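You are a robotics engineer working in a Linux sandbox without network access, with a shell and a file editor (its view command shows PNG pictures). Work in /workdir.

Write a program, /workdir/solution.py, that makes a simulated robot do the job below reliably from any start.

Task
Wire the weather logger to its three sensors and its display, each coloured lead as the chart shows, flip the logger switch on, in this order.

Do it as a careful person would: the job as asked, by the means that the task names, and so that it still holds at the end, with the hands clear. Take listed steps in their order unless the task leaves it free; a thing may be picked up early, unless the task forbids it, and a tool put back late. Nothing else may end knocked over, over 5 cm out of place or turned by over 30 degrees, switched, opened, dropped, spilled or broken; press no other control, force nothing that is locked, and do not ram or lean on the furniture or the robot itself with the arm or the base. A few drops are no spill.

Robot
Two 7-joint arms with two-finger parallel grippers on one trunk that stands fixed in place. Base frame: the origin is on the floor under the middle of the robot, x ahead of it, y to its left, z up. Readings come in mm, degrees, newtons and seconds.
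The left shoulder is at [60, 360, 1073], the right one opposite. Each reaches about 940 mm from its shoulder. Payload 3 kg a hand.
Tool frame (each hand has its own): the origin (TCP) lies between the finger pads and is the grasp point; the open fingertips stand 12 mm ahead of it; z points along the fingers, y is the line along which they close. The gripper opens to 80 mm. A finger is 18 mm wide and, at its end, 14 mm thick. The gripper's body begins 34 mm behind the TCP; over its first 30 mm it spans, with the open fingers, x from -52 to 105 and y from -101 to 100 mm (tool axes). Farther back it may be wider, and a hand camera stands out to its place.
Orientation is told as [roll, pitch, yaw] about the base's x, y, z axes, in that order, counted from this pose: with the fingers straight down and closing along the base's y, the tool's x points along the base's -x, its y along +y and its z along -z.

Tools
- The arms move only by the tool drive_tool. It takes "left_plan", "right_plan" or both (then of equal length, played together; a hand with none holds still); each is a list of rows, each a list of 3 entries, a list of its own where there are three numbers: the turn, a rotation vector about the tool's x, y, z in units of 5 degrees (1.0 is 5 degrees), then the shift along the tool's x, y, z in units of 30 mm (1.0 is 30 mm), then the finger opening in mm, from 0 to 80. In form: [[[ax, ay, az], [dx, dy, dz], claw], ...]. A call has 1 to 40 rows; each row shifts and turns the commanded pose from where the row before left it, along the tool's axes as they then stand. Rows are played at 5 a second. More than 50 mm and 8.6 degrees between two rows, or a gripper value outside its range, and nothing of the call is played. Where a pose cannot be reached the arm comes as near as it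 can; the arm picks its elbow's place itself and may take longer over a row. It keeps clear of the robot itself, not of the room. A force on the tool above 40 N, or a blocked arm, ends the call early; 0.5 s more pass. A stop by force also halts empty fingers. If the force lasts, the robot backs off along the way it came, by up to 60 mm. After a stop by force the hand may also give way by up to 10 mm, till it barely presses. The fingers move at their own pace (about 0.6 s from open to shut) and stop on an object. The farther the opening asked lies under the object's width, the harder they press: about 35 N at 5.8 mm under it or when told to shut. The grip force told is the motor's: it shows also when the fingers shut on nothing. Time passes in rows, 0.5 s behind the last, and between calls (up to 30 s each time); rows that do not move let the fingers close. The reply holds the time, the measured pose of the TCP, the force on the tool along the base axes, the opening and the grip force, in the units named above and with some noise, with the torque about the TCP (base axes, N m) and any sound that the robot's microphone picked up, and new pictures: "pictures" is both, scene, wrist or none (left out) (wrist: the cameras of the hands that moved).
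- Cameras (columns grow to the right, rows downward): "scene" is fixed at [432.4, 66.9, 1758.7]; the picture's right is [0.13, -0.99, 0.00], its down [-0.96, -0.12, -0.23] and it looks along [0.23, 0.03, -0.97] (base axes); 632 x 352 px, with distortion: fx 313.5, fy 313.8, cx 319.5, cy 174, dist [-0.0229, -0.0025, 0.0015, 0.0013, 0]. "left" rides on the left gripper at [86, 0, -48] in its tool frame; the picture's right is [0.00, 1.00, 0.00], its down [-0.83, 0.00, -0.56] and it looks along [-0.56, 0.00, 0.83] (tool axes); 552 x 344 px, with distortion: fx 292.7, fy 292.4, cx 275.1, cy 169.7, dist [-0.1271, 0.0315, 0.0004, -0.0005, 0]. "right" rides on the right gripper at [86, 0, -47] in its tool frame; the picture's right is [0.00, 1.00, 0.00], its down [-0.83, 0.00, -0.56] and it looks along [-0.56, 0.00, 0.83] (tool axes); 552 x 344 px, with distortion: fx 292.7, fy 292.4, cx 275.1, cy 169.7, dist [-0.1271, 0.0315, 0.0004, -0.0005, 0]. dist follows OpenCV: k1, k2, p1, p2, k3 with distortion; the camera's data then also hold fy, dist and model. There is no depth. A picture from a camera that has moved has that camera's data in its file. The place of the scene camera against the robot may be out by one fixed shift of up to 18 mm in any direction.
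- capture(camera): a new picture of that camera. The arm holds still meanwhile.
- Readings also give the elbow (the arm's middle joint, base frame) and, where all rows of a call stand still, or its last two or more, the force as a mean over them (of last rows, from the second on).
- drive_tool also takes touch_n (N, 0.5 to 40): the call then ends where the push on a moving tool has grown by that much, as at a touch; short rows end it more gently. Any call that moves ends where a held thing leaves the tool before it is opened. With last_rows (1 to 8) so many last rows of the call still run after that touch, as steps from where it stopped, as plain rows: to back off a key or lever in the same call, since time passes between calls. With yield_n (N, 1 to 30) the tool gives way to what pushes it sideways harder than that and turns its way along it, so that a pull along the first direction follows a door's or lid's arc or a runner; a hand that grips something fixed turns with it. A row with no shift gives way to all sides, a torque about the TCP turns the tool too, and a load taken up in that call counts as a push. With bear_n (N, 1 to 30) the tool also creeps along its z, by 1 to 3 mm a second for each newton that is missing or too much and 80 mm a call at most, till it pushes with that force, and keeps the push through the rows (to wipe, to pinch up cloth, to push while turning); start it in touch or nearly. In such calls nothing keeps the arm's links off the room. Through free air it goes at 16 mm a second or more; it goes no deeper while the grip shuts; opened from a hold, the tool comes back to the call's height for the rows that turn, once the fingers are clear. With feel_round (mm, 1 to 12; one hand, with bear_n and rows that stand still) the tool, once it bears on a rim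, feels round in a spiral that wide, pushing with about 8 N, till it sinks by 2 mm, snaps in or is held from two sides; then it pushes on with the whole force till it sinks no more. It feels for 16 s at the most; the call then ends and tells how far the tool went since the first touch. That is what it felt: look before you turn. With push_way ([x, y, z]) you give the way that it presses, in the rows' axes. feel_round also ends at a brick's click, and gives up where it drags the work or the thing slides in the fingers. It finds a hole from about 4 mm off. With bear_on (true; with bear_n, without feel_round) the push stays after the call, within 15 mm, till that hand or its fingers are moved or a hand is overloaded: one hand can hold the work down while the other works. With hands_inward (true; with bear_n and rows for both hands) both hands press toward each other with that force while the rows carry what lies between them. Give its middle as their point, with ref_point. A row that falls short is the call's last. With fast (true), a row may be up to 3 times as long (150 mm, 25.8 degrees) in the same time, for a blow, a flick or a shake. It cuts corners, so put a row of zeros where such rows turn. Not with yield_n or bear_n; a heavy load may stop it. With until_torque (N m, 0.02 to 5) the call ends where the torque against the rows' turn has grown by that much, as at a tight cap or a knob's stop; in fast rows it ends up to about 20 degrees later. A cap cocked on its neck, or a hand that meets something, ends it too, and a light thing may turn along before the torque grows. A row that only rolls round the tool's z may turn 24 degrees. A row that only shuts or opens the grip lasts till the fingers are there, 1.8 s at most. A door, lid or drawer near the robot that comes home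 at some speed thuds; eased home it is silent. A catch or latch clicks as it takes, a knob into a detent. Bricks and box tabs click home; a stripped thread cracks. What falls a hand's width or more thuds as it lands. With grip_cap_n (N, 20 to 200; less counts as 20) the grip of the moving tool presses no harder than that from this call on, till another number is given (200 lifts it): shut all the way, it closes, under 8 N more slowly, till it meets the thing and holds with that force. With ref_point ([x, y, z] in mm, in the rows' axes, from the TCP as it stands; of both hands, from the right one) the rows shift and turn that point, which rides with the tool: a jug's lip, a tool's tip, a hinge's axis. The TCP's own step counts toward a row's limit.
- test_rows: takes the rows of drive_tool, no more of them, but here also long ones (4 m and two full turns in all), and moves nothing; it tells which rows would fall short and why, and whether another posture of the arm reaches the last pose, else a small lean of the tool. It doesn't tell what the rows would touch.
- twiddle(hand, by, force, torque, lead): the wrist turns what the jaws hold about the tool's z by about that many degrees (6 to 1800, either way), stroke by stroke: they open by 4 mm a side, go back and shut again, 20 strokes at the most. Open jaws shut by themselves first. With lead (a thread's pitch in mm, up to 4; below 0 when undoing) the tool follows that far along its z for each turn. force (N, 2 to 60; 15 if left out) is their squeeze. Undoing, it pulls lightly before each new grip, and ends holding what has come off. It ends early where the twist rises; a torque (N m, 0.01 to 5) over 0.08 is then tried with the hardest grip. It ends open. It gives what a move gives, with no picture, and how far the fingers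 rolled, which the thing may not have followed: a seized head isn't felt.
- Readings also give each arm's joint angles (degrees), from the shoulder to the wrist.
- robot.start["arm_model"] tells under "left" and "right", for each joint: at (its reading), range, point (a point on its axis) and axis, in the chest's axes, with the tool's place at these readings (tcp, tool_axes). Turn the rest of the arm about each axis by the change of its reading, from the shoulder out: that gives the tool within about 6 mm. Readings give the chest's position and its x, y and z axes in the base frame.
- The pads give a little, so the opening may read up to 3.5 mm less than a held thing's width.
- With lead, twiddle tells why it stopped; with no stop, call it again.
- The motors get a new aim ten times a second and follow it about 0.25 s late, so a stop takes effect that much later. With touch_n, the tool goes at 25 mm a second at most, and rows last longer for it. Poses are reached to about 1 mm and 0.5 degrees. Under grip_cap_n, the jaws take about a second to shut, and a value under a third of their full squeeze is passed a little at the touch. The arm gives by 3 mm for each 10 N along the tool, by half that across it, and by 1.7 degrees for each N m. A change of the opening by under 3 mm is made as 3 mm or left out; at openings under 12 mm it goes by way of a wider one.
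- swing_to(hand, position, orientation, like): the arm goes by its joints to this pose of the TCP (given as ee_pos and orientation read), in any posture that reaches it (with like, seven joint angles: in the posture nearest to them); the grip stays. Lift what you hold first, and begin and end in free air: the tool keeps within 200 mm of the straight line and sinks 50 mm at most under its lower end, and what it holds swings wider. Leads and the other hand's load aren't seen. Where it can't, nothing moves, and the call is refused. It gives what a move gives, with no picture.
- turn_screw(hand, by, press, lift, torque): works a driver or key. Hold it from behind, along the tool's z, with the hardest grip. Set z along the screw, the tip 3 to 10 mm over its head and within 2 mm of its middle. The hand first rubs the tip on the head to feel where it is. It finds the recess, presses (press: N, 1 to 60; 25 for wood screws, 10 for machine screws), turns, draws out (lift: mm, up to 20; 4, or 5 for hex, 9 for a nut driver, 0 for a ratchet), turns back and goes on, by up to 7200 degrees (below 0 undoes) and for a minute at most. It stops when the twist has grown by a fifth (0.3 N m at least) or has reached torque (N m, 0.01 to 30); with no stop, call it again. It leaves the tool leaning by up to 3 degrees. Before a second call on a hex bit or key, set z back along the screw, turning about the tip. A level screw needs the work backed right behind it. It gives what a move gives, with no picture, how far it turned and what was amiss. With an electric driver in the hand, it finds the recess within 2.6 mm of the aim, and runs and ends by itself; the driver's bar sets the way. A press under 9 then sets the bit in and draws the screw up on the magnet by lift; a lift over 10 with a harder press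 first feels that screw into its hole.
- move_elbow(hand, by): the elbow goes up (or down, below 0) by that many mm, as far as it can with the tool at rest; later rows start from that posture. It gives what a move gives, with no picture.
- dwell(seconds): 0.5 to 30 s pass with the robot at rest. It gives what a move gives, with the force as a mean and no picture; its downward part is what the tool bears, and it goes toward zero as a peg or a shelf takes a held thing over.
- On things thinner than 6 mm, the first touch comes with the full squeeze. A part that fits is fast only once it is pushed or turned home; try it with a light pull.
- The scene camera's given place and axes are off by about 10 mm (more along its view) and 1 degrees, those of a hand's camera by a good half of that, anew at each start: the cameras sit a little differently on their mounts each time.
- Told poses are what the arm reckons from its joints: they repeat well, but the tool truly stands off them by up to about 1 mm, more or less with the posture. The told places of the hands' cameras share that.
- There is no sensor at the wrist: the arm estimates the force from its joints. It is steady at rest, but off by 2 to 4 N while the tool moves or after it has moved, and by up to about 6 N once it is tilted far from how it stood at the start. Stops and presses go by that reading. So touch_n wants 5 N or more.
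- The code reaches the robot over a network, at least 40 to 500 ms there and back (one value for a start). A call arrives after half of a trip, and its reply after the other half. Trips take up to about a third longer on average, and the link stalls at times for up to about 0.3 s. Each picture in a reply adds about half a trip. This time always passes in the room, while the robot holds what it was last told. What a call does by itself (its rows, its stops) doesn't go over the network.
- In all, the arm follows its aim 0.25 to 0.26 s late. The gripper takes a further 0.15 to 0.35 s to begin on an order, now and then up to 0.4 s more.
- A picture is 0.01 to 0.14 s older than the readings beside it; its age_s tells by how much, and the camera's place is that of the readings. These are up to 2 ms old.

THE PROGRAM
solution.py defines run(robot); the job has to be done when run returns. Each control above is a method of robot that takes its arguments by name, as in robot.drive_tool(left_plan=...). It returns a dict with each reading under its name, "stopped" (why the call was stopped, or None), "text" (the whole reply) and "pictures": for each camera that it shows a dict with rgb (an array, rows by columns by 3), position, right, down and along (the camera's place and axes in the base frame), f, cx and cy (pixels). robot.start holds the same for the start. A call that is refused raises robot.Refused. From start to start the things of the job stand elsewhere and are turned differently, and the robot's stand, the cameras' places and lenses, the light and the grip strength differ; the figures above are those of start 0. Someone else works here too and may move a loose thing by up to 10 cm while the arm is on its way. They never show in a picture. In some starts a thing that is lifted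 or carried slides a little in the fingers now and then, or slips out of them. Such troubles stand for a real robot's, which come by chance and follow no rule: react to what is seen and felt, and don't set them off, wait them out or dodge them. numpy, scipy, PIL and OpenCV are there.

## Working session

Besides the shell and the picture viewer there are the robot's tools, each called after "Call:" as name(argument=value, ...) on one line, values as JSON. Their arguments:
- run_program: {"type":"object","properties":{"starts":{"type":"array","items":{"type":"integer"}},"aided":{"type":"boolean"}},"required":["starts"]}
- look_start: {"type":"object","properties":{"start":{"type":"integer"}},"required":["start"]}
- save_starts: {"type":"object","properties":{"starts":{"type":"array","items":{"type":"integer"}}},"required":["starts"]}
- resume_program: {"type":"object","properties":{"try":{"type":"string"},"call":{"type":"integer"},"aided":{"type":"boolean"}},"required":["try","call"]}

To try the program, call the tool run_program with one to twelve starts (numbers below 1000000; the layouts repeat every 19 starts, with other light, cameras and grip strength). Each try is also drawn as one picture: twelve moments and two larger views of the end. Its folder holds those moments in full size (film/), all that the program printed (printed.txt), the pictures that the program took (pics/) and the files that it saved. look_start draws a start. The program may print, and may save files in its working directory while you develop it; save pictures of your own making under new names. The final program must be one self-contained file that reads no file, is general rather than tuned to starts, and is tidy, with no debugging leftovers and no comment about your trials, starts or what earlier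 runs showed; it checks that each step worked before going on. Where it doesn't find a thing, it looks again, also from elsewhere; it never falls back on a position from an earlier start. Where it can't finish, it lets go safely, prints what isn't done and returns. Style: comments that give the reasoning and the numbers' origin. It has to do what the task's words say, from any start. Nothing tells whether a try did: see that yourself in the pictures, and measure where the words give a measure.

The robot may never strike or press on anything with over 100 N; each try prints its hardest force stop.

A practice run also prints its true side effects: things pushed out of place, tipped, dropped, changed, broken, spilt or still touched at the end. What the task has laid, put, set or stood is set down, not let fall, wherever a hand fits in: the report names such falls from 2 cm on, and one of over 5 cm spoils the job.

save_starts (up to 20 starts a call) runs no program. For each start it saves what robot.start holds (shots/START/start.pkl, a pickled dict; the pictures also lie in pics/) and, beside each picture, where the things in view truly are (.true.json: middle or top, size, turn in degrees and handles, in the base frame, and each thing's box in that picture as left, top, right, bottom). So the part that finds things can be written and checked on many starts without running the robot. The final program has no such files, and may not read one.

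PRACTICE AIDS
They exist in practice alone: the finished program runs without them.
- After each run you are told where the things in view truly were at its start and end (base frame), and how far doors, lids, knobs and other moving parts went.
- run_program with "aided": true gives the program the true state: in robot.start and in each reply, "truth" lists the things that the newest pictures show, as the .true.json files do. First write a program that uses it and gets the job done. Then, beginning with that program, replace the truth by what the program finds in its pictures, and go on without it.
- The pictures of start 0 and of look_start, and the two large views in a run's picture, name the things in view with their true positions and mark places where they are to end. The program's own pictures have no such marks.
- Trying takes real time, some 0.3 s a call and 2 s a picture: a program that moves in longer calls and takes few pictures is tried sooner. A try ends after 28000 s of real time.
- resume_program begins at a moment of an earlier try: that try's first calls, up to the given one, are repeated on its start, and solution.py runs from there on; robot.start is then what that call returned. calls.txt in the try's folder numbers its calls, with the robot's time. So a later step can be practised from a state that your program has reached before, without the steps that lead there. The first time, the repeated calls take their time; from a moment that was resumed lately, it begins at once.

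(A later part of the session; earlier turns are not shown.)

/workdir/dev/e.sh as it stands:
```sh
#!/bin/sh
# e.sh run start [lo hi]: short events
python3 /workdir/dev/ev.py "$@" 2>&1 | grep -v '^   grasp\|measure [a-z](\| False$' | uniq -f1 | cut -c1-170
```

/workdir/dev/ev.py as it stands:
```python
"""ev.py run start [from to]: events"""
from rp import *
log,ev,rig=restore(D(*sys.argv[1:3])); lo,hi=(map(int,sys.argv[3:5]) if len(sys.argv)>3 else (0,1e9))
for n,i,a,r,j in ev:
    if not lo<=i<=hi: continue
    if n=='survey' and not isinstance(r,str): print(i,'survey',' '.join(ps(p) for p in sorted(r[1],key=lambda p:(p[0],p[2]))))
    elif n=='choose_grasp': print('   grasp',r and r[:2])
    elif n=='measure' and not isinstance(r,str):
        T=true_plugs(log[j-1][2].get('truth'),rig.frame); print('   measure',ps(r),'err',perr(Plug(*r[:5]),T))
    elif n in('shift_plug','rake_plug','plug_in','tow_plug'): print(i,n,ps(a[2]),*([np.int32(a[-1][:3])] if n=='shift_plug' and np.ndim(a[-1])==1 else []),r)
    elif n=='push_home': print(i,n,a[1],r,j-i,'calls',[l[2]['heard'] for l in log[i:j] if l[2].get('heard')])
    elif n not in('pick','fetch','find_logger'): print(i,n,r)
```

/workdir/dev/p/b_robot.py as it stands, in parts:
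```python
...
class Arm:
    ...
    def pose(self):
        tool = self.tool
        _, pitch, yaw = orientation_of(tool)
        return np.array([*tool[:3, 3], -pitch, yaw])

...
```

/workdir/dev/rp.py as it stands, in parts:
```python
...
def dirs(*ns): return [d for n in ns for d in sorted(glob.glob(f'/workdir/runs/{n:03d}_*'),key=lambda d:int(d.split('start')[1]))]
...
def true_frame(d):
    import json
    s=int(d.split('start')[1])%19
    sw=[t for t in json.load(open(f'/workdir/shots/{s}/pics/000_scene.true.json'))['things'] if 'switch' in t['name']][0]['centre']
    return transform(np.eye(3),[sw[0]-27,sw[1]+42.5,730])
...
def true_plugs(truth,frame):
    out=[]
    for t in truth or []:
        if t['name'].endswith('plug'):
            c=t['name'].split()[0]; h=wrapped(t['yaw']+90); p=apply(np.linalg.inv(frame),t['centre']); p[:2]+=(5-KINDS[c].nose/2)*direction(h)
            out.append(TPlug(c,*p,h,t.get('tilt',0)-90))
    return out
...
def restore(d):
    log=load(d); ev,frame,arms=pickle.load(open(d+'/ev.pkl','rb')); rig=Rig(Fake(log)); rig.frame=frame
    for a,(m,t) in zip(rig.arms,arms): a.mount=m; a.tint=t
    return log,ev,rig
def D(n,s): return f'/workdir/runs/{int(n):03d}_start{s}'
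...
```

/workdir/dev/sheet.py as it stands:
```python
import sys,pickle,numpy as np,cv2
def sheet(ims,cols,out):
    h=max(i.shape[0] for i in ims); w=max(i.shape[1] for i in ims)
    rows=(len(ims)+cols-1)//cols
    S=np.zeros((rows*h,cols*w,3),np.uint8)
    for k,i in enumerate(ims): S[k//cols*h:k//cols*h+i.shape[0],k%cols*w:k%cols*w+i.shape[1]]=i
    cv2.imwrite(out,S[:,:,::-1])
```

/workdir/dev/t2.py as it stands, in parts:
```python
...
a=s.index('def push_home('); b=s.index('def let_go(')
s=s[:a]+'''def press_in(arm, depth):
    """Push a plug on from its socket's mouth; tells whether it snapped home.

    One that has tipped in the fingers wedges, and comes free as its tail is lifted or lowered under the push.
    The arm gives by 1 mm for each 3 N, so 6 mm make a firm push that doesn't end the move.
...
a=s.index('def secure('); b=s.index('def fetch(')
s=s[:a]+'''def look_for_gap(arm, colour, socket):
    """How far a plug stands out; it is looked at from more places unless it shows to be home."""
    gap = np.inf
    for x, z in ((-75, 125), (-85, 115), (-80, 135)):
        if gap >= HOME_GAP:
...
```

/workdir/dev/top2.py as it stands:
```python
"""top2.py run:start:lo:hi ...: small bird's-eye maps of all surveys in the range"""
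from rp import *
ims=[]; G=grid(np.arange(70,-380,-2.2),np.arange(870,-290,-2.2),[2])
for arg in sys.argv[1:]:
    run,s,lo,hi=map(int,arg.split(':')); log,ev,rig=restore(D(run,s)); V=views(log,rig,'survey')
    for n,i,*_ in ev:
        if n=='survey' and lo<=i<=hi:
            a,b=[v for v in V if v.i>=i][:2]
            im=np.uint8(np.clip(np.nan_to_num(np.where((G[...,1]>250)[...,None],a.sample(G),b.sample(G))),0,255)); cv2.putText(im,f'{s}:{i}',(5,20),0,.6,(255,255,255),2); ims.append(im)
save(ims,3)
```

Call:
run_program(starts=[171,174,178,179,180,182,183,185,189], aided=true)

```text
start 171: the program ran to its end; ended at 1378 s after 677 calls; force stops 0; side effects: none; picture: runs/026_start171/film.png
truly, at the start (base frame, mm): blue lead middle [505.0, 144.0, 733.0]; blue plug middle [516.0, 347.0, 736.0], turned -2.0 degrees; blue plug middle [497.0, -60.0, 736.0], turned 178.0 degrees; red lead middle [529.0, 67.0, 733.0]; red plug middle [498.0, 269.0, 736.0], turned 14.0 degrees; red plug middle [549.0, -137.0, 736.0], turned -173.0 degrees; yellow lead middle [598.0, 55.0, 733.0]; yellow plug middle [601.0, 259.0, 736.0], turned -1.0 degrees; yellow plug middle [594.0, -148.0, 736.0], turned 179.0 degrees; green lead middle [654.0, 171.0, 733.0]; green plug middle [678.0, 371.0, 735.0], turned -7.0 degrees; green plug middle [629.0, -29.0, 735.0], turned 173.0 degrees; logger switch middle [727.0, 40.0, 815.0], slid to 0.0 (shut 0.0, open 22.0)
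truly, at the end (base frame, mm): blue lead middle [582.0, 196.0, 752.0]; blue plug middle [688.0, 232.0, 775.0], turned -90.0 degrees; blue plug middle [688.0, 157.0, 775.0], turned -90.0 degrees; red lead middle [584.0, -27.0, 752.0]; red plug middle [689.0, 7.0, 775.0], turned -90.0 degrees; red plug middle [689.0, -68.0, 775.0], turned -90.0 degrees; yellow lead middle [592.0, 206.0, 758.0]; yellow plug middle [688.0, 314.0, 775.0], turned -90.0 degrees; yellow plug middle [688.0, 107.0, 775.0], turned -90.0 degrees; green lead middle [592.0, -53.0, 757.0]; green plug middle [686.0, 57.0, 775.0], turned -90.0 degrees; green plug middle [687.0, -150.0, 775.0], turned -90.0 degrees; logger switch middle [727.0, 18.0, 815.0], slid to 22.0 (shut 0.0, open 22.0)
truly, parts that move: logger switch slides from 0 (shut) to 22 (open) mm: 0 at the start, 0 to 22 on the way, 22 at the end
INJECT carry green [-80, 338, 38, 30, -97] call 158
Setback: the green plug is not held by its sides (opening 0.0 mm)
INJECT half in red [-26, -150, 56, 31, 0] call 240
Setback: the red plug is not held by its sides (opening 0.0 mm)
INJECT half in blue [-27, 75, 55, 31, 0] call 346
Setback: the blue plug is not held by its sides (opening 0.0 mm)
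INJECT half in green [-27, -232, 56, 31, 0] call 542
Setback: the green plug is not held by its sides (opening 0.0 mm)
INJECT carry green [-259, 20, 56, 0, 92] call 608
Setback: the green plug is not held by its sides (opening 0.0 mm)
Done: all eight plugs are home and the logger is on.

start 174: the program ran to its end; ended at 1640 s after 788 calls; force stops 0; side effects: none; picture: runs/026_start174/film.png
truly, at the start (base frame, mm): blue lead middle [422.0, 26.0, 733.0]; blue plug middle [475.0, 222.0, 736.0], turned -15.0 degrees; blue plug middle [370.0, -171.0, 736.0], turned 165.0 degrees; red lead middle [503.0, 10.0, 733.0]; red plug middle [516.0, 213.0, 736.0], turned -4.0 degrees; red plug middle [489.0, -194.0, 736.0], turned 176.0 degrees; yellow lead middle [557.0, 79.0, 733.0]; yellow plug middle [555.0, 282.0, 736.0], turned 0.0 degrees; yellow plug middle [558.0, -125.0, 736.0], turned -180.0 degrees; green lead middle [598.0, 50.0, 733.0]; green plug middle [598.0, 252.0, 735.0], turned 0.0 degrees; green plug middle [598.0, -151.0, 735.0], turned 180.0 degrees; logger switch middle [677.0, -10.0, 815.0], slid to 0.0 (shut 0.0, open 22.0)
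truly, at the end (base frame, mm): blue lead middle [532.0, 146.0, 752.0]; blue plug middle [638.0, 182.0, 775.0], turned -90.0 degrees; blue plug middle [638.0, 107.0, 775.0], turned -90.0 degrees; red lead middle [534.0, -76.0, 753.0]; red plug middle [639.0, -43.0, 775.0], turned -90.0 degrees; red plug middle [639.0, -118.0, 775.0], turned -90.0 degrees; yellow lead middle [542.0, 154.0, 758.0]; yellow plug middle [638.0, 264.0, 775.0], turned -90.0 degrees; yellow plug middle [638.0, 57.0, 775.0], turned -90.0 degrees; green lead middle [527.0, -157.0, 745.0]; green plug middle [637.0, -200.0, 775.0], turned -90.0 degrees; green plug middle [603.0, -186.0, 735.0], turned -148.0 degrees; logger switch middle [677.0, -10.0, 815.0], slid to 0.0 (shut 0.0, open 22.0)
truly, parts that move: logger switch slides from 0 (shut) to 22 (open) mm: 0 at the start, 0 to 0 on the way, 0 at the end
INJECT mouth red [-38, -74, 55, 31, 0] call 240
Setback: the red plug is not held by its sides (opening 0.0 mm)
INJECT carry red [-132, -74, 55, 21, 0] call 280
Setback: the red plug is not held by its sides (opening 0.0 mm)
INJECT carry blue [-250, 226, 55, 0, 50] call 371
Setback: the blue plug is not held by its sides (opening 0.0 mm)
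INJECT half in blue [-26, 150, 56, 31, 0] call 405
Setback: the blue plug is not held by its sides (opening 0.0 mm)
INJECT mouth yellow [-38, 232, 57, 32, 0] call 507
Setback: the yellow plug is not held by its sides (opening 0.0 mm)
INJECT mouth green [-34, -232, 56, 31, 0] call 608
Setback: the green plug is not held by its sides (opening 0.0 mm)
Setback: no way to take the green plug
Setback: no way to take the green plug
Setback: no way to take the green plug
Setback: no way to take the green plug
Setback: no way to take the green plug
Setback: no way to take the green plug
Setback: no way to take the green plug
Setback: no loose green plug shows
Setback: no way to take the green plug
Not done: the green lead could not be wired. 7 of 8 plugs are home, and the logger is not on.

start 178: the program ran to its end; ended at 1635 s after 761 calls; force stops 0; side effects: none; picture: runs/026_start178/film.png
truly, at the start (base frame, mm): blue lead middle [557.0, 76.0, 733.0]; blue plug middle [545.0, 279.0, 736.0], turned 3.0 degrees; blue plug middle [569.0, -127.0, 736.0], turned -177.0 degrees; red lead middle [599.0, 136.0, 733.0]; red plug middle [592.0, 340.0, 736.0], turned 2.0 degrees; red plug middle [606.0, -68.0, 736.0], turned -178.0 degrees; yellow lead middle [652.0, 96.0, 733.0]; yellow plug middle [652.0, 299.0, 736.0], turned 0.0 degrees; yellow plug middle [652.0, -107.0, 736.0], turned -180.0 degrees; green lead middle [691.0, 76.0, 733.0]; green plug middle [683.0, 277.0, 735.0], turned 2.0 degrees; green plug middle [697.0, -125.0, 735.0], turned -178.0 degrees; logger switch middle [777.0, 40.0, 815.0], slid to 0.0 (shut 0.0, open 22.0)
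truly, at the end (base frame, mm): blue lead middle [632.0, 201.0, 753.0]; blue plug middle [738.0, 232.0, 775.0], turned -90.0 degrees; blue plug middle [738.0, 157.0, 775.0], turned -90.0 degrees; red lead middle [634.0, -27.0, 752.0]; red plug middle [739.0, 7.0, 775.0], turned -90.0 degrees; red plug middle [739.0, -68.0, 775.0], turned -90.0 degrees; yellow lead middle [642.0, 203.0, 757.0]; yellow plug middle [738.0, 314.0, 774.0], turned -90.0 degrees; yellow plug middle [738.0, 107.0, 775.0], turned -90.0 degrees; green lead middle [642.0, -53.0, 757.0]; green plug middle [736.0, 57.0, 775.0], turned -90.0 degrees; green plug middle [736.0, -150.0, 775.0], turned -90.0 degrees; logger switch middle [777.0, 18.0, 815.0], slid to 22.0 (shut 0.0, open 22.0)
truly, parts that move: logger switch slides from 0 (shut) to 22 (open) mm: 0 at the start, 0 to 22 on the way, 22 at the end
INJECT carry yellow [-151, 728, 35, 0, 92] call 125
Setback: the yellow plug is not held by its sides (opening 0.0 mm)
INJECT carry red [-139, -150, 55, 19, 0] call 210
Setback: the red plug is not held by its sides (opening 0.0 mm)
INJECT half in red [-31, -150, 55, 32, 0] call 242
Setback: the red plug is not held by its sides (opening 0.0 mm)
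INJECT carry blue [-114, 77, 54, 25, 0] call 337
Setback: the blue plug is not held by its sides (opening 0.0 mm)
INJECT mouth yellow [-38, 25, 55, 32, 0] call 432
Setback: the yellow plug is not held by its sides (opening 0.0 mm)
Setback: the yellow plug did not go into its socket
INJECT carry yellow [-149, 232, 56, 18, 0] call 589
Setback: the yellow plug is not held by its sides (opening 0.0 mm)
Done: all eight plugs are home and the logger is on.

start 179: the program ran to its end; ended at 637 s after 267 calls; force stops 0; side effects: none; picture: runs/026_start179/film.png
truly, at the start (base frame, mm): blue lead middle [437.0, 57.0, 733.0]; blue plug middle [440.0, 261.0, 736.0], turned -1.0 degrees; blue plug middle [433.0, -146.0, 736.0], turned 179.0 degrees; red lead middle [524.0, 29.0, 733.0]; red plug middle [509.0, 232.0, 736.0], turned 4.0 degrees; red plug middle [538.0, -175.0, 736.0], turned -176.0 degrees; yellow lead middle [585.0, 9.0, 733.0]; yellow plug middle [566.0, 212.0, 736.0], turned 6.0 degrees; yellow plug middle [605.0, -193.0, 736.0], turned -173.0 degrees; green lead middle [589.0, 178.0, 733.0]; green plug middle [510.0, 361.0, 735.0], turned 33.0 degrees; green plug middle [629.0, -18.0, 735.0], turned -172.0 degrees; logger switch middle [677.0, -10.0, 815.0], slid to 0.0 (shut 0.0, open 22.0)
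truly, at the end (base frame, mm): blue lead middle [361.0, 612.0, 733.0]; blue plug middle [360.0, 815.0, 736.0], turned 0.0 degrees; blue plug middle [370.0, 409.0, 736.0], turned -176.0 degrees; red lead middle [434.0, 612.0, 733.0]; red plug middle [428.0, 815.0, 736.0], turned 0.0 degrees; red plug middle [448.0, 408.0, 736.0], turned -175.0 degrees; yellow lead middle [502.0, 612.0, 733.0]; yellow plug middle [497.0, 814.0, 736.0], turned 0.0 degrees; yellow plug middle [489.0, 410.0, 736.0], turned 172.0 degrees; green lead middle [569.0, 210.0, 733.0]; green plug middle [508.0, 402.0, 735.0], turned 13.0 degrees; green plug middle [619.0, 15.0, 735.0], turned -171.0 degrees; logger switch middle [677.0, -10.0, 815.0], slid to 0.0 (shut 0.0, open 22.0)
truly, parts that move: logger switch slides from 0 (shut) to 22 (open) mm: 0 at the start, 0 to 0 on the way, 0 at the end
Setback: no way to move the leads in front of the devices
Setback: no way to move the leads in front of the devices
Setback: no way to move the leads in front of the devices
Setback: no way to move the leads in front of the devices
Setback: no way to move the leads in front of the devices
Setback: no way to move the leads in front of the devices
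Setback: no way to move the leads in front of the devices
Setback: no way to move the leads in front of the devices
Setback: no way to move the leads in front of the devices
Setback: no way to move the leads in front of the devices
Setback: no way to move the leads in front of the devices
Setback: no way to move the leads in front of the devices
Setback: no way to move the leads in front of the devices
Setback: no way to move the leads in front of the devices
Setback: no way to move the leads in front of the devices
Setback: no way to move the leads in front of the devices
Setback: no way to move the leads in front of the devices
Setback: no way to move the leads in front of the devices
Setback: no way to move the leads in front of the devices
Setback: no way to move the leads in front of the devices
Setback: no way to move the leads in front of the devices
Setback: no way to move the leads in front of the devices
Setback: no way to move the leads in front of the devices
Setback: no way to move the leads in front of the devices
Setback: no way to move the leads in front of the devices
Setback: no way to move the leads in front of the devices
Setback: no way to move the leads in front of the devices
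Not done: the leads could not be laid aside. 0 of 8 plugs are home, and the logger is not on.

start 180: the program ran to its end; ended at 1464 s after 696 calls; force stops 0; side effects: none; picture: runs/026_start180/film.png
truly, at the start (base frame, mm): blue lead middle [451.0, 134.0, 733.0]; blue plug middle [452.0, 337.0, 736.0], turned 0.0 degrees; blue plug middle [450.0, -70.0, 736.0], turned 180.0 degrees; red lead middle [507.0, 100.0, 733.0]; red plug middle [505.0, 304.0, 736.0], turned 0.0 degrees; red plug middle [509.0, -104.0, 736.0], turned -180.0 degrees; yellow lead middle [554.0, 66.0, 733.0]; yellow plug middle [560.0, 270.0, 736.0], turned -2.0 degrees; yellow plug middle [548.0, -137.0, 736.0], turned 178.0 degrees; green lead middle [595.0, 51.0, 733.0]; green plug middle [604.0, 252.0, 735.0], turned -3.0 degrees; green plug middle [585.0, -151.0, 735.0], turned 177.0 degrees; logger switch middle [677.0, 40.0, 815.0], slid to 0.0 (shut 0.0, open 22.0)
truly, at the end (base frame, mm): blue lead middle [532.0, 195.0, 752.0]; blue plug middle [638.0, 232.0, 775.0], turned -90.0 degrees; blue plug middle [638.0, 157.0, 775.0], turned -89.0 degrees; red lead middle [535.0, -25.0, 752.0]; red plug middle [639.0, 7.0, 775.0], turned -90.0 degrees; red plug middle [639.0, -68.0, 775.0], turned -90.0 degrees; yellow lead middle [542.0, 205.0, 758.0]; yellow plug middle [638.0, 314.0, 775.0], turned -90.0 degrees; yellow plug middle [638.0, 107.0, 775.0], turned -90.0 degrees; green lead middle [543.0, -53.0, 757.0]; green plug middle [636.0, 57.0, 775.0], turned -90.0 degrees; green plug middle [636.0, -150.0, 775.0], turned -90.0 degrees; logger switch middle [677.0, 18.0, 815.0], slid to 22.0 (shut 0.0, open 22.0)
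truly, parts that move: logger switch slides from 0 (shut) to 22 (open) mm: 0 at the start, 0 to 22 on the way, 22 at the end
INJECT carry blue [-290, 337, 35, 0, 87] call 62
Setback: the blue plug is not held by its sides (opening 0.0 mm)
INJECT mouth red [-39, -149, 56, 32, 0] call 219
Setback: the red plug is not held by its sides (opening 0.0 mm)
INJECT carry red [-322, 193, 36, 0, 127] call 239
Setback: the red plug is not held by its sides (opening 0.0 mm)
INJECT carry red [-226, -75, 56, 0, 0] call 308
Setback: the red plug is not held by its sides (opening 0.0 mm)
INJECT mouth red [-39, -74, 56, 31, 0] call 353
Setback: the red plug is not held by its sides (opening 0.0 mm)
INJECT carry red [-63, -74, 56, 32, 0] call 388
Setback: the red plug is not held by its sides (opening 0.0 mm)
Setback: the blue plug is not held by its sides (opening 0.0 mm)
Done: all eight plugs are home and the logger is on.

start 182: the program ran to its end; ended at 1386 s after 583 calls; force stops 0; side effects: none; picture: runs/026_start182/film.png
truly, at the start (base frame, mm): blue lead middle [450.0, 0.0, 733.0]; blue plug middle [437.0, 203.0, 736.0], turned 4.0 degrees; blue plug middle [463.0, -203.0, 736.0], turned -176.0 degrees; red lead middle [515.0, -4.0, 733.0]; red plug middle [493.0, 198.0, 736.0], turned 6.0 degrees; red plug middle [537.0, -207.0, 736.0], turned -174.0 degrees; yellow lead middle [633.0, 130.0, 736.0]; yellow plug middle [640.0, 334.0, 736.0], turned 0.0 degrees; yellow plug middle [635.0, -73.0, 736.0], turned -175.0 degrees; green lead middle [613.0, 33.0, 734.0]; green plug middle [601.0, 232.0, 735.0], turned 1.0 degrees; green plug middle [605.0, -167.0, 735.0], turned 171.0 degrees; logger switch middle [677.0, -10.0, 815.0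], slid to 0.0 (shut 0.0, open 22.0)
truly, at the end (base frame, mm): blue lead middle [532.0, 146.0, 752.0]; blue plug middle [638.0, 182.0, 775.0], turned -90.0 degrees; blue plug middle [638.0, 107.0, 775.0], turned -90.0 degrees; red lead middle [533.0, -78.0, 753.0]; red plug middle [638.0, -43.0, 775.0], turned -90.0 degrees; red plug middle [639.0, -118.0, 775.0], turned -90.0 degrees; yellow lead middle [539.0, 159.0, 757.0]; yellow plug middle [633.0, 264.0, 776.0], turned -90.0 degrees; yellow plug middle [638.0, 57.0, 775.0], turned -90.0 degrees; green lead middle [482.0, 642.0, 733.0]; green plug middle [462.0, 442.0, 735.0], turned 174.0 degrees; logger switch middle [677.0, -10.0, 815.0], slid to 0.0 (shut 0.0, open 22.0)
truly, parts that move: logger switch slides from 0 (shut) to 22 (open) mm: 0 at the start, 0 to 0 on the way, 0 at the end
INJECT half in yellow [-27, 232, 56, 31, 0] call 456
Setback: the yellow plug is not held by its sides (opening 0.0 mm)
Setback: no way to take the yellow plug
Setback: no way to take the yellow plug
Setback: no way to take the yellow plug
Setback: no way to take the yellow plug
Setback: no way to take the yellow plug
Setback: no way to take the yellow plug
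Setback: no way to take the yellow plug
Setback: no way to take the yellow plug
Setback: no way to take the yellow plug
Setback: no way to take the yellow plug
Setback: no way to take the yellow plug
Not done: the yellow lead could not be wired. 5 of 8 plugs are home, and the logger is not on.

start 183: the program ran to its end; ended at 1455 s after 623 calls; force stops 0; side effects: none; picture: runs/026_start183/film.png
truly, at the start (base frame, mm): blue lead middle [442.0, 8.0, 733.0]; blue plug middle [425.0, 211.0, 736.0], turned 5.0 degrees; blue plug middle [460.0, -195.0, 736.0], turned -175.0 degrees; red lead middle [567.0, 60.0, 733.0]; red plug middle [517.0, 258.0, 736.0], turned 16.0 degrees; red plug middle [610.0, -139.0, 736.0], turned -166.0 degrees; yellow lead middle [591.0, 97.0, 736.0]; yellow plug middle [576.0, 296.0, 736.0], turned 11.0 degrees; yellow plug middle [565.0, -102.0, 736.0], turned 171.0 degrees; green lead middle [602.0, -10.0, 733.0]; green plug middle [600.0, 191.0, 735.0], turned 0.0 degrees; green plug middle [602.0, -212.0, 735.0], turned -180.0 degrees; logger switch middle [677.0, -10.0, 815.0], slid to 0.0 (shut 0.0, open 22.0)
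truly, at the end (base frame, mm): blue lead middle [532.0, 146.0, 753.0]; blue plug middle [638.0, 182.0, 775.0], turned -90.0 degrees; blue plug middle [638.0, 107.0, 775.0], turned -89.0 degrees; red lead middle [534.0, -76.0, 752.0]; red plug middle [639.0, -43.0, 775.0], turned -90.0 degrees; red plug middle [639.0, -118.0, 775.0], turned -90.0 degrees; yellow lead middle [542.0, 154.0, 758.0]; yellow plug middle [638.0, 264.0, 775.0], turned -90.0 degrees; yellow plug middle [638.0, 57.0, 775.0], turned -90.0 degrees; green lead middle [543.0, -103.0, 758.0]; green plug middle [636.0, 7.0, 775.0], turned -90.0 degrees; green plug middle [636.0, -200.0, 775.0], turned -90.0 degrees; logger switch middle [677.0, -32.0, 815.0], slid to 22.0 (shut 0.0, open 22.0)
truly, parts that move: logger switch slides from 0 (shut) to 22 (open) mm: 0 at the start, 0 to 22 on the way, 22 at the end
INJECT carry red [-234, -42, 56, 0, 20] call 270
Setback: the red plug is not held by its sides (opening 0.0 mm)
INJECT mouth green [-34, -25, 57, 32, 0] call 534
Setback: the green plug is not held by its sides (opening 0.0 mm)
Done: all eight plugs are home and the logger is on.

start 185: the program ran to its end; ended at 1715 s after 895 calls; force stops 0; side effects: none; picture: runs/026_start185/film.png
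truly, at the start (base frame, mm): blue lead middle [447.0, -69.0, 733.0]; blue plug middle [421.0, 133.0, 736.0], turned 7.0 degrees; blue plug middle [473.0, -271.0, 736.0], turned -173.0 degrees; red lead middle [502.0, -86.0, 733.0]; red plug middle [497.0, 118.0, 736.0], turned 1.0 degrees; red plug middle [506.0, -290.0, 736.0], turned -179.0 degrees; yellow lead middle [548.0, -93.0, 733.0]; yellow plug middle [544.0, 110.0, 736.0], turned 1.0 degrees; yellow plug middle [550.0, -297.0, 736.0], turned -179.0 degrees; green lead middle [596.0, -70.0, 733.0]; green plug middle [595.0, 132.0, 735.0], turned 0.0 degrees; green plug middle [596.0, -271.0, 735.0], turned -180.0 degrees; logger switch middle [677.0, -110.0, 815.0], slid to 0.0 (shut 0.0, open 22.0)
truly, at the end (base frame, mm): blue lead middle [532.0, 47.0, 753.0]; blue plug middle [638.0, 82.0, 775.0], turned -91.0 degrees; blue plug middle [638.0, 7.0, 775.0], turned -90.0 degrees; red lead middle [534.0, -174.0, 753.0]; red plug middle [639.0, -143.0, 775.0], turned -90.0 degrees; red plug middle [639.0, -218.0, 775.0], turned -90.0 degrees; yellow lead middle [542.0, 55.0, 758.0]; yellow plug middle [638.0, 164.0, 775.0], turned -90.0 degrees; yellow plug middle [638.0, -43.0, 775.0], turned -90.0 degrees; green lead middle [545.0, -244.0, 745.0]; green plug middle [637.0, -300.0, 775.0], turned -90.0 degrees; green plug middle [633.0, -282.0, 738.0], turned -145.0 degrees; logger switch middle [677.0, -110.0, 815.0], slid to 0.0 (shut 0.0, open 22.0)
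truly, parts that move: logger switch slides from 0 (shut) to 22 (open) mm: 0 at the start, 0 to 0 on the way, 0 at the end
INJECT mouth blue [-37, 74, 55, 31, 0] call 277
Setback: the blue plug is not held by its sides (opening 0.0 mm)
INJECT carry blue [-285, 302, 55, 0, 109] call 364
Setback: the blue plug is not held by its sides (opening 0.0 mm)
INJECT carry blue [-264, 250, 55, 0, 68] call 389
Setback: the blue plug is not held by its sides (opening 0.0 mm)
INJECT carry yellow [-86, 231, 56, 31, 0] call 479
Setback: the yellow plug is not held by its sides (opening 0.0 mm)
INJECT mouth green [-34, -232, 56, 31, 0] call 560
Setback: the green plug is not held by its sides (opening 0.0 mm)
INJECT carry green [-317, 71, 35, 0, -32] call 599
Setback: the green plug is not held by its sides (opening 0.0 mm)
Setback: the green plug did not go into its socket
Setback: no way to take the green plug
Setback: no way to take the green plug
Setback: no way to take the green plug
Setback: no way to take the green plug
Setback: no way to take the green plug
Not done: the green lead could not be wired. 7 of 8 plugs are home, and the logger is not on.

start 189: the program ran to its end; ended at 2018 s after 870 calls; force stops 0; side effects: none; picture: runs/026_start189/film.png
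truly, at the start (base frame, mm): blue lead middle [442.0, 63.0, 733.0]; blue plug middle [448.0, 267.0, 736.0], turned -2.0 degrees; blue plug middle [436.0, -140.0, 736.0], turned 178.0 degrees; red lead middle [501.0, 17.0, 734.0]; red plug middle [518.0, 220.0, 736.0], turned -5.0 degrees; red plug middle [485.0, -186.0, 736.0], turned 176.0 degrees; yellow lead middle [517.0, 86.0, 733.0]; yellow plug middle [507.0, 289.0, 736.0], turned 2.0 degrees; yellow plug middle [526.0, -118.0, 736.0], turned -177.0 degrees; green lead middle [590.0, 10.0, 733.0]; green plug middle [586.0, 211.0, 735.0], turned 1.0 degrees; green plug middle [594.0, -192.0, 735.0], turned -179.0 degrees; logger switch middle [677.0, -10.0, 815.0], slid to 0.0 (shut 0.0, open 22.0)
truly, at the end (base frame, mm): blue lead middle [531.0, 149.0, 752.0]; blue plug middle [637.0, 183.0, 775.0], turned -92.0 degrees; blue plug middle [638.0, 107.0, 775.0], turned -90.0 degrees; red lead middle [534.0, -76.0, 752.0]; red plug middle [639.0, -43.0, 775.0], turned -90.0 degrees; red plug middle [639.0, -118.0, 775.0], turned -90.0 degrees; yellow lead middle [542.0, 155.0, 757.0]; yellow plug middle [638.0, 264.0, 775.0], turned -90.0 degrees; yellow plug middle [638.0, 57.0, 775.0], turned -90.0 degrees; green lead middle [543.0, -103.0, 757.0]; green plug middle [636.0, 7.0, 775.0], turned -90.0 degrees; green plug middle [636.0, -200.0, 775.0], turned -90.0 degrees; logger switch middle [677.0, -32.0, 815.0], slid to 22.0 (shut 0.0, open 22.0)
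truly, parts that move: logger switch slides from 0 (shut) to 22 (open) mm: 0 at the start, 0 to 22 on the way, 22 at the end
INJECT carry blue [-289, 452, 36, 0, 87] call 83
Setback: the blue plug is not held by its sides (opening 0.0 mm)
INJECT half in red [-31, -149, 55, 31, 0] call 285
Setback: the red plug is not held by its sides (opening 0.0 mm)
INJECT mouth yellow [-38, 24, 56, 31, 0] call 467
Setback: the yellow plug is not held by its sides (opening 0.0 mm)
INJECT half in yellow [-26, 24, 56, 32, 0] call 608
Setback: the yellow plug is not held by its sides (opening 0.0 mm)
INJECT half in yellow [-26, 231, 56, 32, 0] call 684
Setback: the yellow plug is not held by its sides (opening 0.0 mm)
INJECT carry green [-271, 113, 35, 0, -72] call 743
Setback: the green plug is not held by its sides (opening 0.0 mm)
Done: all eight plugs are home and the logger is on.
```

```bash
cd /workdir; cp dev/solution_025.py solution.py; sh dev/e.sh 26 179 0 140 | cut -c1-140; echo; sh dev/e.sh 26 174 605 740 | grep -v 'standing_out inf'| cut -c1-100; echo; sh dev/e.sh 26 185 556 860 | grep -v 'standing_out inf' | cut -c1-100; echo;  sh dev/e.sh 26 182 450 490 | cut -c1-100; echo; sh dev/e.sh 26 189 460 870 | cut -c1-100; cd dev; python3 top2.py 26:179:100:130 26:174:610:720 26:182:460:470
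```

```text
48 survey b(-217,-177,-90) b(-210,227,88) g(-21,-50,-80) g(-139,326,124) r(-112,-204,-86) r(-141,198,93) y(-47,-222,-84) y(-84,178,95)
53 shift_plug b(-210,227,88) [-290  780   90] True
69 survey b(-280,377,-86) b(-290,779,89) g(-21,-51,-80) g(-139,327,124) r(-113,-203,-86) r(-141,199,92) y(-47,-221,-83) y(-84,178,95)
74 shift_plug r(-141,199,92) [-220  780   90] True
88 survey b(-280,377,-86) b(-290,778,89) g(-21,-50,-80) g(-140,326,124) r(-202,376,-85) r(-222,777,89) y(-47,-222,-84) y(-85,177,95)
93 rake_plug y(-85,177,95) True
100 survey b(-280,377,-86) b(-290,779,89) g(-21,-50,-80) g(-140,327,124) r(-202,376,-86) r(-222,778,90) y(-47,-222,-84) y(-140,165,116)
105 shift_plug y(-140,165,116) [-150  780   90] True
121 survey b(-280,377,-87) b(-290,779,89) g(-30,-28,-85) g(-83,370,94) r(-202,376,-86) r(-221,778,89) y(-111,379,-82) y(-153,776,90)
126 rake_plug g(-83,370,94) True
133 survey b(-280,377,-86) b(-290,779,89) g(-31,-18,-79) g(-141,367,104) r(-202,376,-85) r(-221,778,89) y(-160,379,-98) y(-153,776,90)
138 survey b(-280,377,-87) b(-290,779,89) g(-31,-18,-79) g(-142,367,104) r(-202,376,-85) r(-221,778,88) y(-160,378,-97) y(-153,776,90)

607 push_home green EXC the green plug is not held by its sides (opening 0.0 mm) 4 calls []
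615 survey g(-19,-242,-15) g(-280,46,119)
624 tow_plug g(-19,-242,-15) True
624 shift_plug g(-280,46,119) [-318   87  132] True
640 survey g(-54,-218,-39) g(-317,86,131)
645 shift_plug g(-317,86,131) [-270 -142  -50] True
659 survey g(-48,-229,-30) g(-326,-158,-99)
664 plug_in g(-326,-158,-99) True
679 push_home green None 4 calls ['snap']
687 standing_out -0.25
690 survey g(-48,-216,126)
695 survey g(-48,-215,126)
700 survey g(-48,-216,125)
705 survey g(-46,-220,-58)
722 survey g(-49,-215,126)
727 survey g(-45,-219,-57)

559 push_home green EXC the green plug is not held by its sides (opening 0.0 mm) 4 calls []
567 survey g(-19,-233,-10) g(-281,47,119)
572 tow_plug g(-19,-233,-10) True
572 shift_plug g(-281,47,119) [-323   91  133] True
586 survey g(-57,-210,-36) g(-323,92,133)
591 shift_plug g(-323,92,133) [-270 -142  -50] EXC the green plug is not held by its sides (opening 
604 survey g(-54,-216,-27) g(-321,78,133)
609 shift_plug g(-321,78,133) [-270 -142  -50] True
623 survey g(-49,-224,-27) g(-326,-160,-97)
637 survey g(-157,-255,-70) g(-342,-160,-88)
642 plug_in g(-157,-255,-70) EXC the green plug did not go into its socket
657 push_home green EXC the green plug did not go into its socket 49 calls []
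713 survey g(-395,-152,-164)
739 standing_out 16.0
748 shift_plug g(-395,-152,-164) [-270 -142  -50] True
764 survey g(-317,-157,-96)
790 standing_out 16.0
795 plug_in g(-317,-157,-96) True
808 push_home green None 8 calls ['snap']
820 standing_out -0.5
823 survey g(-12,-217,-54)
840 survey g(-12,-217,-53)

452 push_home yellow EXC the yellow plug is not held by its sides (opening 0.0 mm) 7 calls []
463 survey g(-191,410,-97) g(-150,810,84) y(7,273,-1)
474 survey g(-191,410,-97) g(-149,811,84) y(8,272,-3)
485 survey g(-191,409,-97) g(-149,810,84) y(9,272,-3)

466 push_home yellow EXC the yellow plug is not held by its sides (opening 0.0 mm) 4 calls []
476 survey g(-69,378,-89) g(-79,782,90) y(-25,19,-15) y(-268,316,115)
487 tow_plug y(-25,19,-15) True
487 shift_plug y(-268,316,115) [-329  390  129] True
501 survey g(-70,377,-89) g(-80,781,90) y(-104,57,-46) y(-330,386,129)
527 survey g(-70,378,-89) g(-79,782,89) y(-216,51,-5) y(-338,364,80)
532 shift_plug y(-216,51,-5) [-270  115 -110] True
546 survey g(-69,378,-87) g(-79,781,89) y(-266,101,-57) y(-363,442,52)
551 shift_plug y(-266,101,-57) [-270  115 -110] True
564 survey g(-70,378,-89) g(-79,782,89) y(-270,104,-87) y(-382,477,85)
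569 shift_plug y(-270,104,-87) [-270  115 -110] True
583 survey g(-69,378,-87) g(-79,782,90) y(-269,111,-100) y(-385,481,99)
588 plug_in y(-269,111,-100) EXC the yellow plug is not held by its sides (opening 0.0 mm)
603 push_home yellow EXC the yellow plug is not held by its sides (opening 0.0 mm) 8 calls []
615 survey g(-70,378,-89) g(-80,781,90) y(-311,268,127)
635 standing_out 5.0
637 standing_out 5.25
639 standing_out 4.75
650 standing_out -0.75
652 standing_out inf
657 survey g(-69,378,-88) g(-79,782,89) y(-308,267,129)
662 plug_in y(-308,267,129) EXC the yellow plug is not held by its sides (opening 0.0 mm)
677 push_home yellow EXC the yellow plug is not held by its sides (opening 0.0 mm) 10 calls []
691 survey g(-70,378,-89) g(-80,781,89)
711 standing_out 13.0
713 standing_out 5.75
715 standing_out 16.0
726 standing_out -0.5
727 survey g(-69,378,-88) g(-78,782,88)
734 shift_plug g(-69,378,-88) [-270 -141  -50] EXC the green plug is not held by its sides (opening 
750 survey g(-280,104,-91) g(-193,498,70)
759 shift_plug g(-280,104,-91) [-270 -141  -50] True
773 survey g(-269,-144,-59) g(-258,240,78)
778 plug_in g(-269,-144,-59) True
790 push_home green None 8 calls ['snap']
802 standing_out 0.75
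805 survey g(-270,41,117)
811 plug_in g(-270,41,117) True
826 push_home green None 7 calls ['snap']
837 standing_out -0.75
841 standing_out -1.25
843 standing_out -0.75
845 standing_out 1.0
847 standing_out 0.5
851 standing_out -0.0
853 standing_out -0.75
855 standing_out 0.5
857 standing_out 0.25
858 switch_on None
858 knob_travel 0.06
868 knob_travel 21.66
```

View /workdir/dev/a.png

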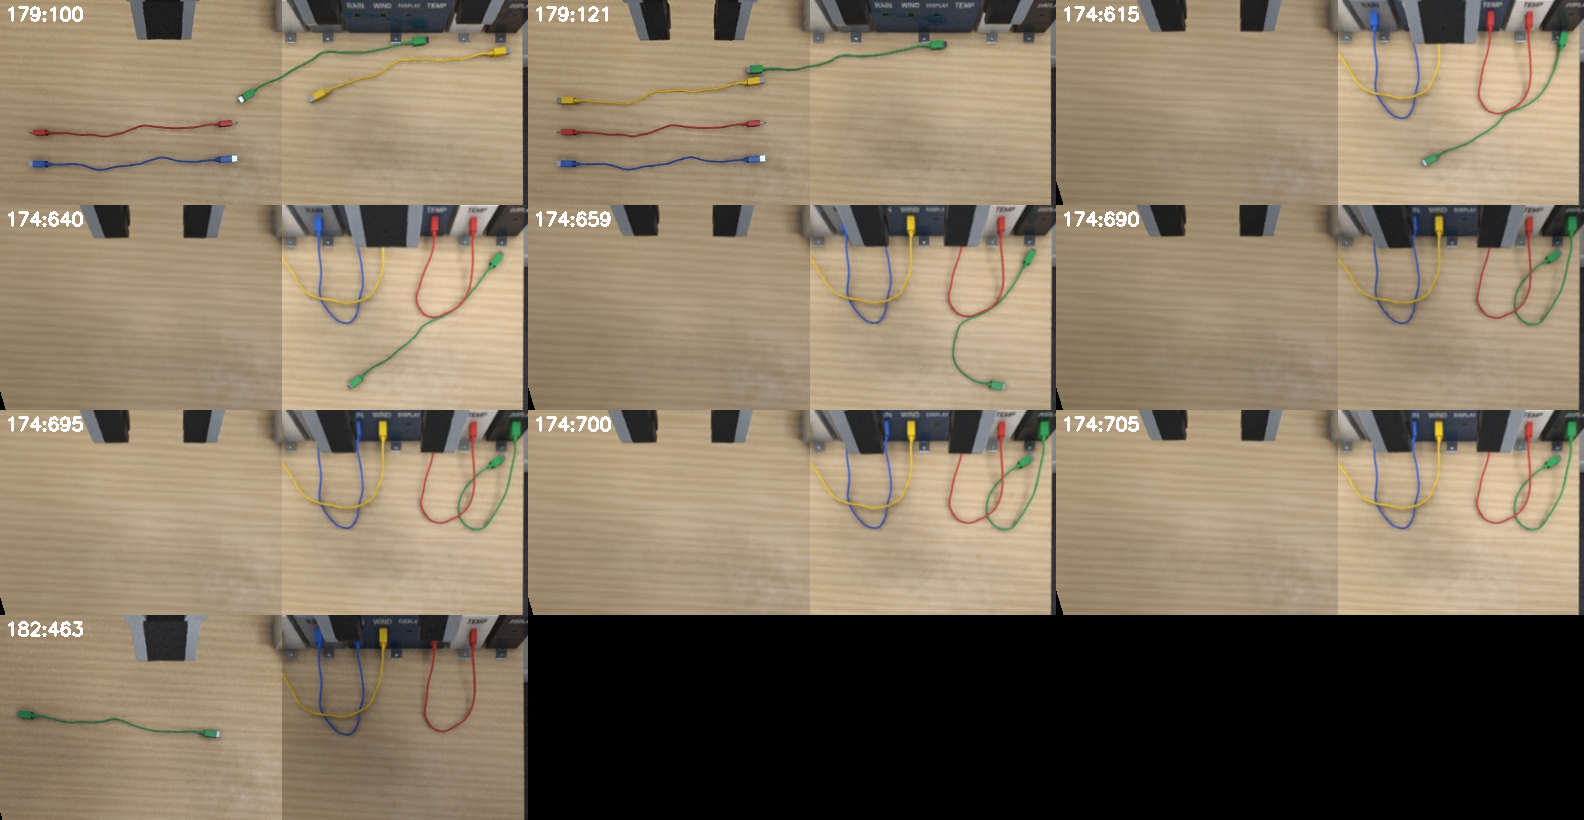

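```bash
cd /workdir; python3 - <<'E'
import sys; sys.path.insert(0,'dev')
from rp import *
np.set_printoptions(precision=1)
for s in (185,178):
  d=D(26,s); log,ev,rig=restore(d); tf=true_frame(d)
  e=[e for e in ev if e[0]=='push_home' and 'did not go' in str(e[3])][0]; a=getattr(rig,e[2][0]); c=e[2][1]
  for i in range(e[1]-7,e[4]+4):
    n,kw,r,st=log[i]
    if n!='drive_tool' or (e[1]<=i<e[4] and kw.get('touch_n') not in (8,28)): continue
    rig.reply=r
    T=sorted([t for t in true_plugs(r.get('truth'),tf) if t.colour==c],key=lambda t:np.hypot(t.x-a.pose[0],t.y-a.pose[1]))
    print(i,st.split('/')[-3],a.pose[:4].round(1),a.opening,kw.get('touch_n'),np.int32(np.round(T[0][1:])) if T else '')
E
```

```text
650 settle [-160.1 -247.7   16.8   32.1] 28.3 None [-158 -256    5  -69    0]
651 pick [-160.2 -247.6   16.8   31.8] 15.1 None [-157 -255    5  -69    0]
652 carry [-160.  -247.1   39.2   32.1] 15.1 None [-158 -255   27  -70    0]
653 carry [-159.9 -247.4   57.4    0.1] 15.1 None [-160 -248   43  -70  -32]
654 carry [-228.1 -231.8   56.1   -0.2] 14.8 None [-226 -232   42    0  -25]
655 carry [ -87.6 -232.    57.    31.8] 14.6 None [ -79 -231   45    1    8]
656 carry [ -44.7 -232.    56.5   32.4] 14.6 None [ -37 -231   45    1    9]
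662 push_home [ -30.3 -232.2   55.9   32. ] 14.6 8.0 [ -22 -231   44    1    9]
669 push_home [ -30.2 -232.1   57.1   31.6] 14.6 8.0 [ -22 -232   45    1    9]
676 push_home [ -30.1 -232.1   55.4   32.3] 14.6 8.0 [ -22 -231   44    1    9]
683 push_home [ -30.3 -230.7   56.9   32. ] 14.6 8.0 [ -22 -230   45    1    9]
690 push_home [ -30.  -233.5   55.8   31.8] 14.6 8.0 [ -22 -233   44    1    9]
693 push_home [ -30.5 -232.    58.4   32. ] 14.6 8.0 [ -22 -231   47    1   10]
700 push_home [ -27.9 -232.2   53.4   31.6] 14.6 8.0 [ -20 -232   41    0    9]
701 push [ -27.3 -232.    50.9   31. ] 14.6 28.0 [ -20 -232   40    0   14]
702 push [ -26.9 -232.1   51.4   30.1] 14.6 28.0 [ -20 -232   40    0   13]
703 push [ -26.6 -232.    51.    29.6] 14.8 28.0 [ -20 -232   40    0   14]
704 push [ -21.7 -232.1   44.3   29. ] 14.6 28.0 [ -18 -232   34    0   30]
706 put_down [ -22.3 -232.3   43.6   29.7] 14.8 15.0 [ -18 -232   33    0   31]
707 put_down [ -22.2 -232.3   43.6   29.7] 23.8 None [ -18 -232   34   -1   30]
708 put_down [ -22.  -232.1   73.1   29.7] 23.8 None [ -18 -232   34   -1   30]
709 attempt [ -44.2 -231.8  225.4   29.7] 23.8 15.0 [ -18 -232   34   -1   30]
545 settle [-296.9  270.1   17.2   32. ] 26.0 None [-302  276    6  125    0]
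546 pick [-296.9  270.1   17.3   32. ] 13.1 None [-302  277    6  126    0]
547 carry [-295.9  266.5   39.    32.1] 13.1 None [-301  273   28  127    0]
548 carry [-295.5  266.4   56.2    0.3] 13.1 None [-297  267   41  127  -31]
549 carry [-228.2  233.    56.1    0.1] 13.1 None [-228  233   41    1  -32]
550 carry [-87.6 232.4  55.6  31.9] 13.1 None [-80 232  43   0  -1]
551 carry [-50.  233.6  56.5  32. ] 13.1 None [-43 234  44   1   0]
557 push_home [-32.6 233.6  56.6  32.2] 13.1 8.0 [-25 234  44   1   0]
558 push [-32.5 233.3  56.5  31.5] 13.1 28.0 [-26 234  44   0  -1]
559 push [-32.2 233.1  57.8  31.3] 13.1 28.0 [-25 233  45   1  -1]
560 push [-32.1 232.9  58.   30.9] 13.1 28.0 [-26 234  45   0  -1]
561 push [-32.2 232.5  53.   30.5] 13.1 28.0 [-26 234  41   0   2]
562 put_down [-119.3  232.7   53.1   30.6] 13.1 30.0 [-114  234   41    0    2]
563 put_down [-119.7  233.3   18.2   30.5] 13.1 15.0 [-114  234    7    0    2]
564 put_down [-119.6  233.3   17.3   30.6] 22.1 None [-114  234    6    0    0]
565 put_down [-119.4  233.7   48.    30.3] 22.1 None [-114  234    6    0    0]
```

```bash
cd /workdir/dev; python3 - <<'E'
from rp import *
from multiprocessing import Pool
def one(d):
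    log,ev,rig=restore(d); R=[]
    for n,i,a,r,j in [e for e in ev if e[0]=='push_home']:
        F=[k for k in range(i,j) if log[k][1].get('touch_n')==8]
        for k in F:
            rig.reply=log[k][2]; R.append((round(getattr(rig,a[0]).pose[0]-a[2][0],1), k==F[-1] and r is None, 'held' in str(r)))
    return R
with Pool(4) as P: R=[r for x in P.map(one,dirs(15,16,19,20,26)) for r in x if not r[2]]
print(len(R),'in',sorted(float(r[0]) for r in R if r[1])[:25]); print('not',sorted(float(r[0]) for r in R if not r[1]))
E
```

```text
252 in [1.3, 1.4, 1.5, 1.6, 1.6, 1.6, 1.6, 1.6, 1.7, 1.7, 1.8, 1.8, 1.8, 1.8, 1.9, 1.9, 2.0, 2.0, 2.0, 2.0, 2.2, 2.2, 2.2, 2.2, 2.3]
not [-2.1, -2.0, -1.9, -1.8, -1.7, -1.7, -1.7, -1.6, -1.3, -1.3, -1.2, -1.2, -0.7, -0.7, -0.7, -0.6, -0.6, -0.5, -0.5, -0.5, -0.4, -0.3, -0.3, -0.3, -0.3, -0.2, -0.1, -0.1, 0.0, 0.2, 0.3, 0.4, 0.5, 0.5, 0.6, 0.7, 0.7, 0.8, 0.8, 0.8, 0.9, 0.9, 1.1, 1.4, 1.6, 1.7, 2.0, 2.1]
```

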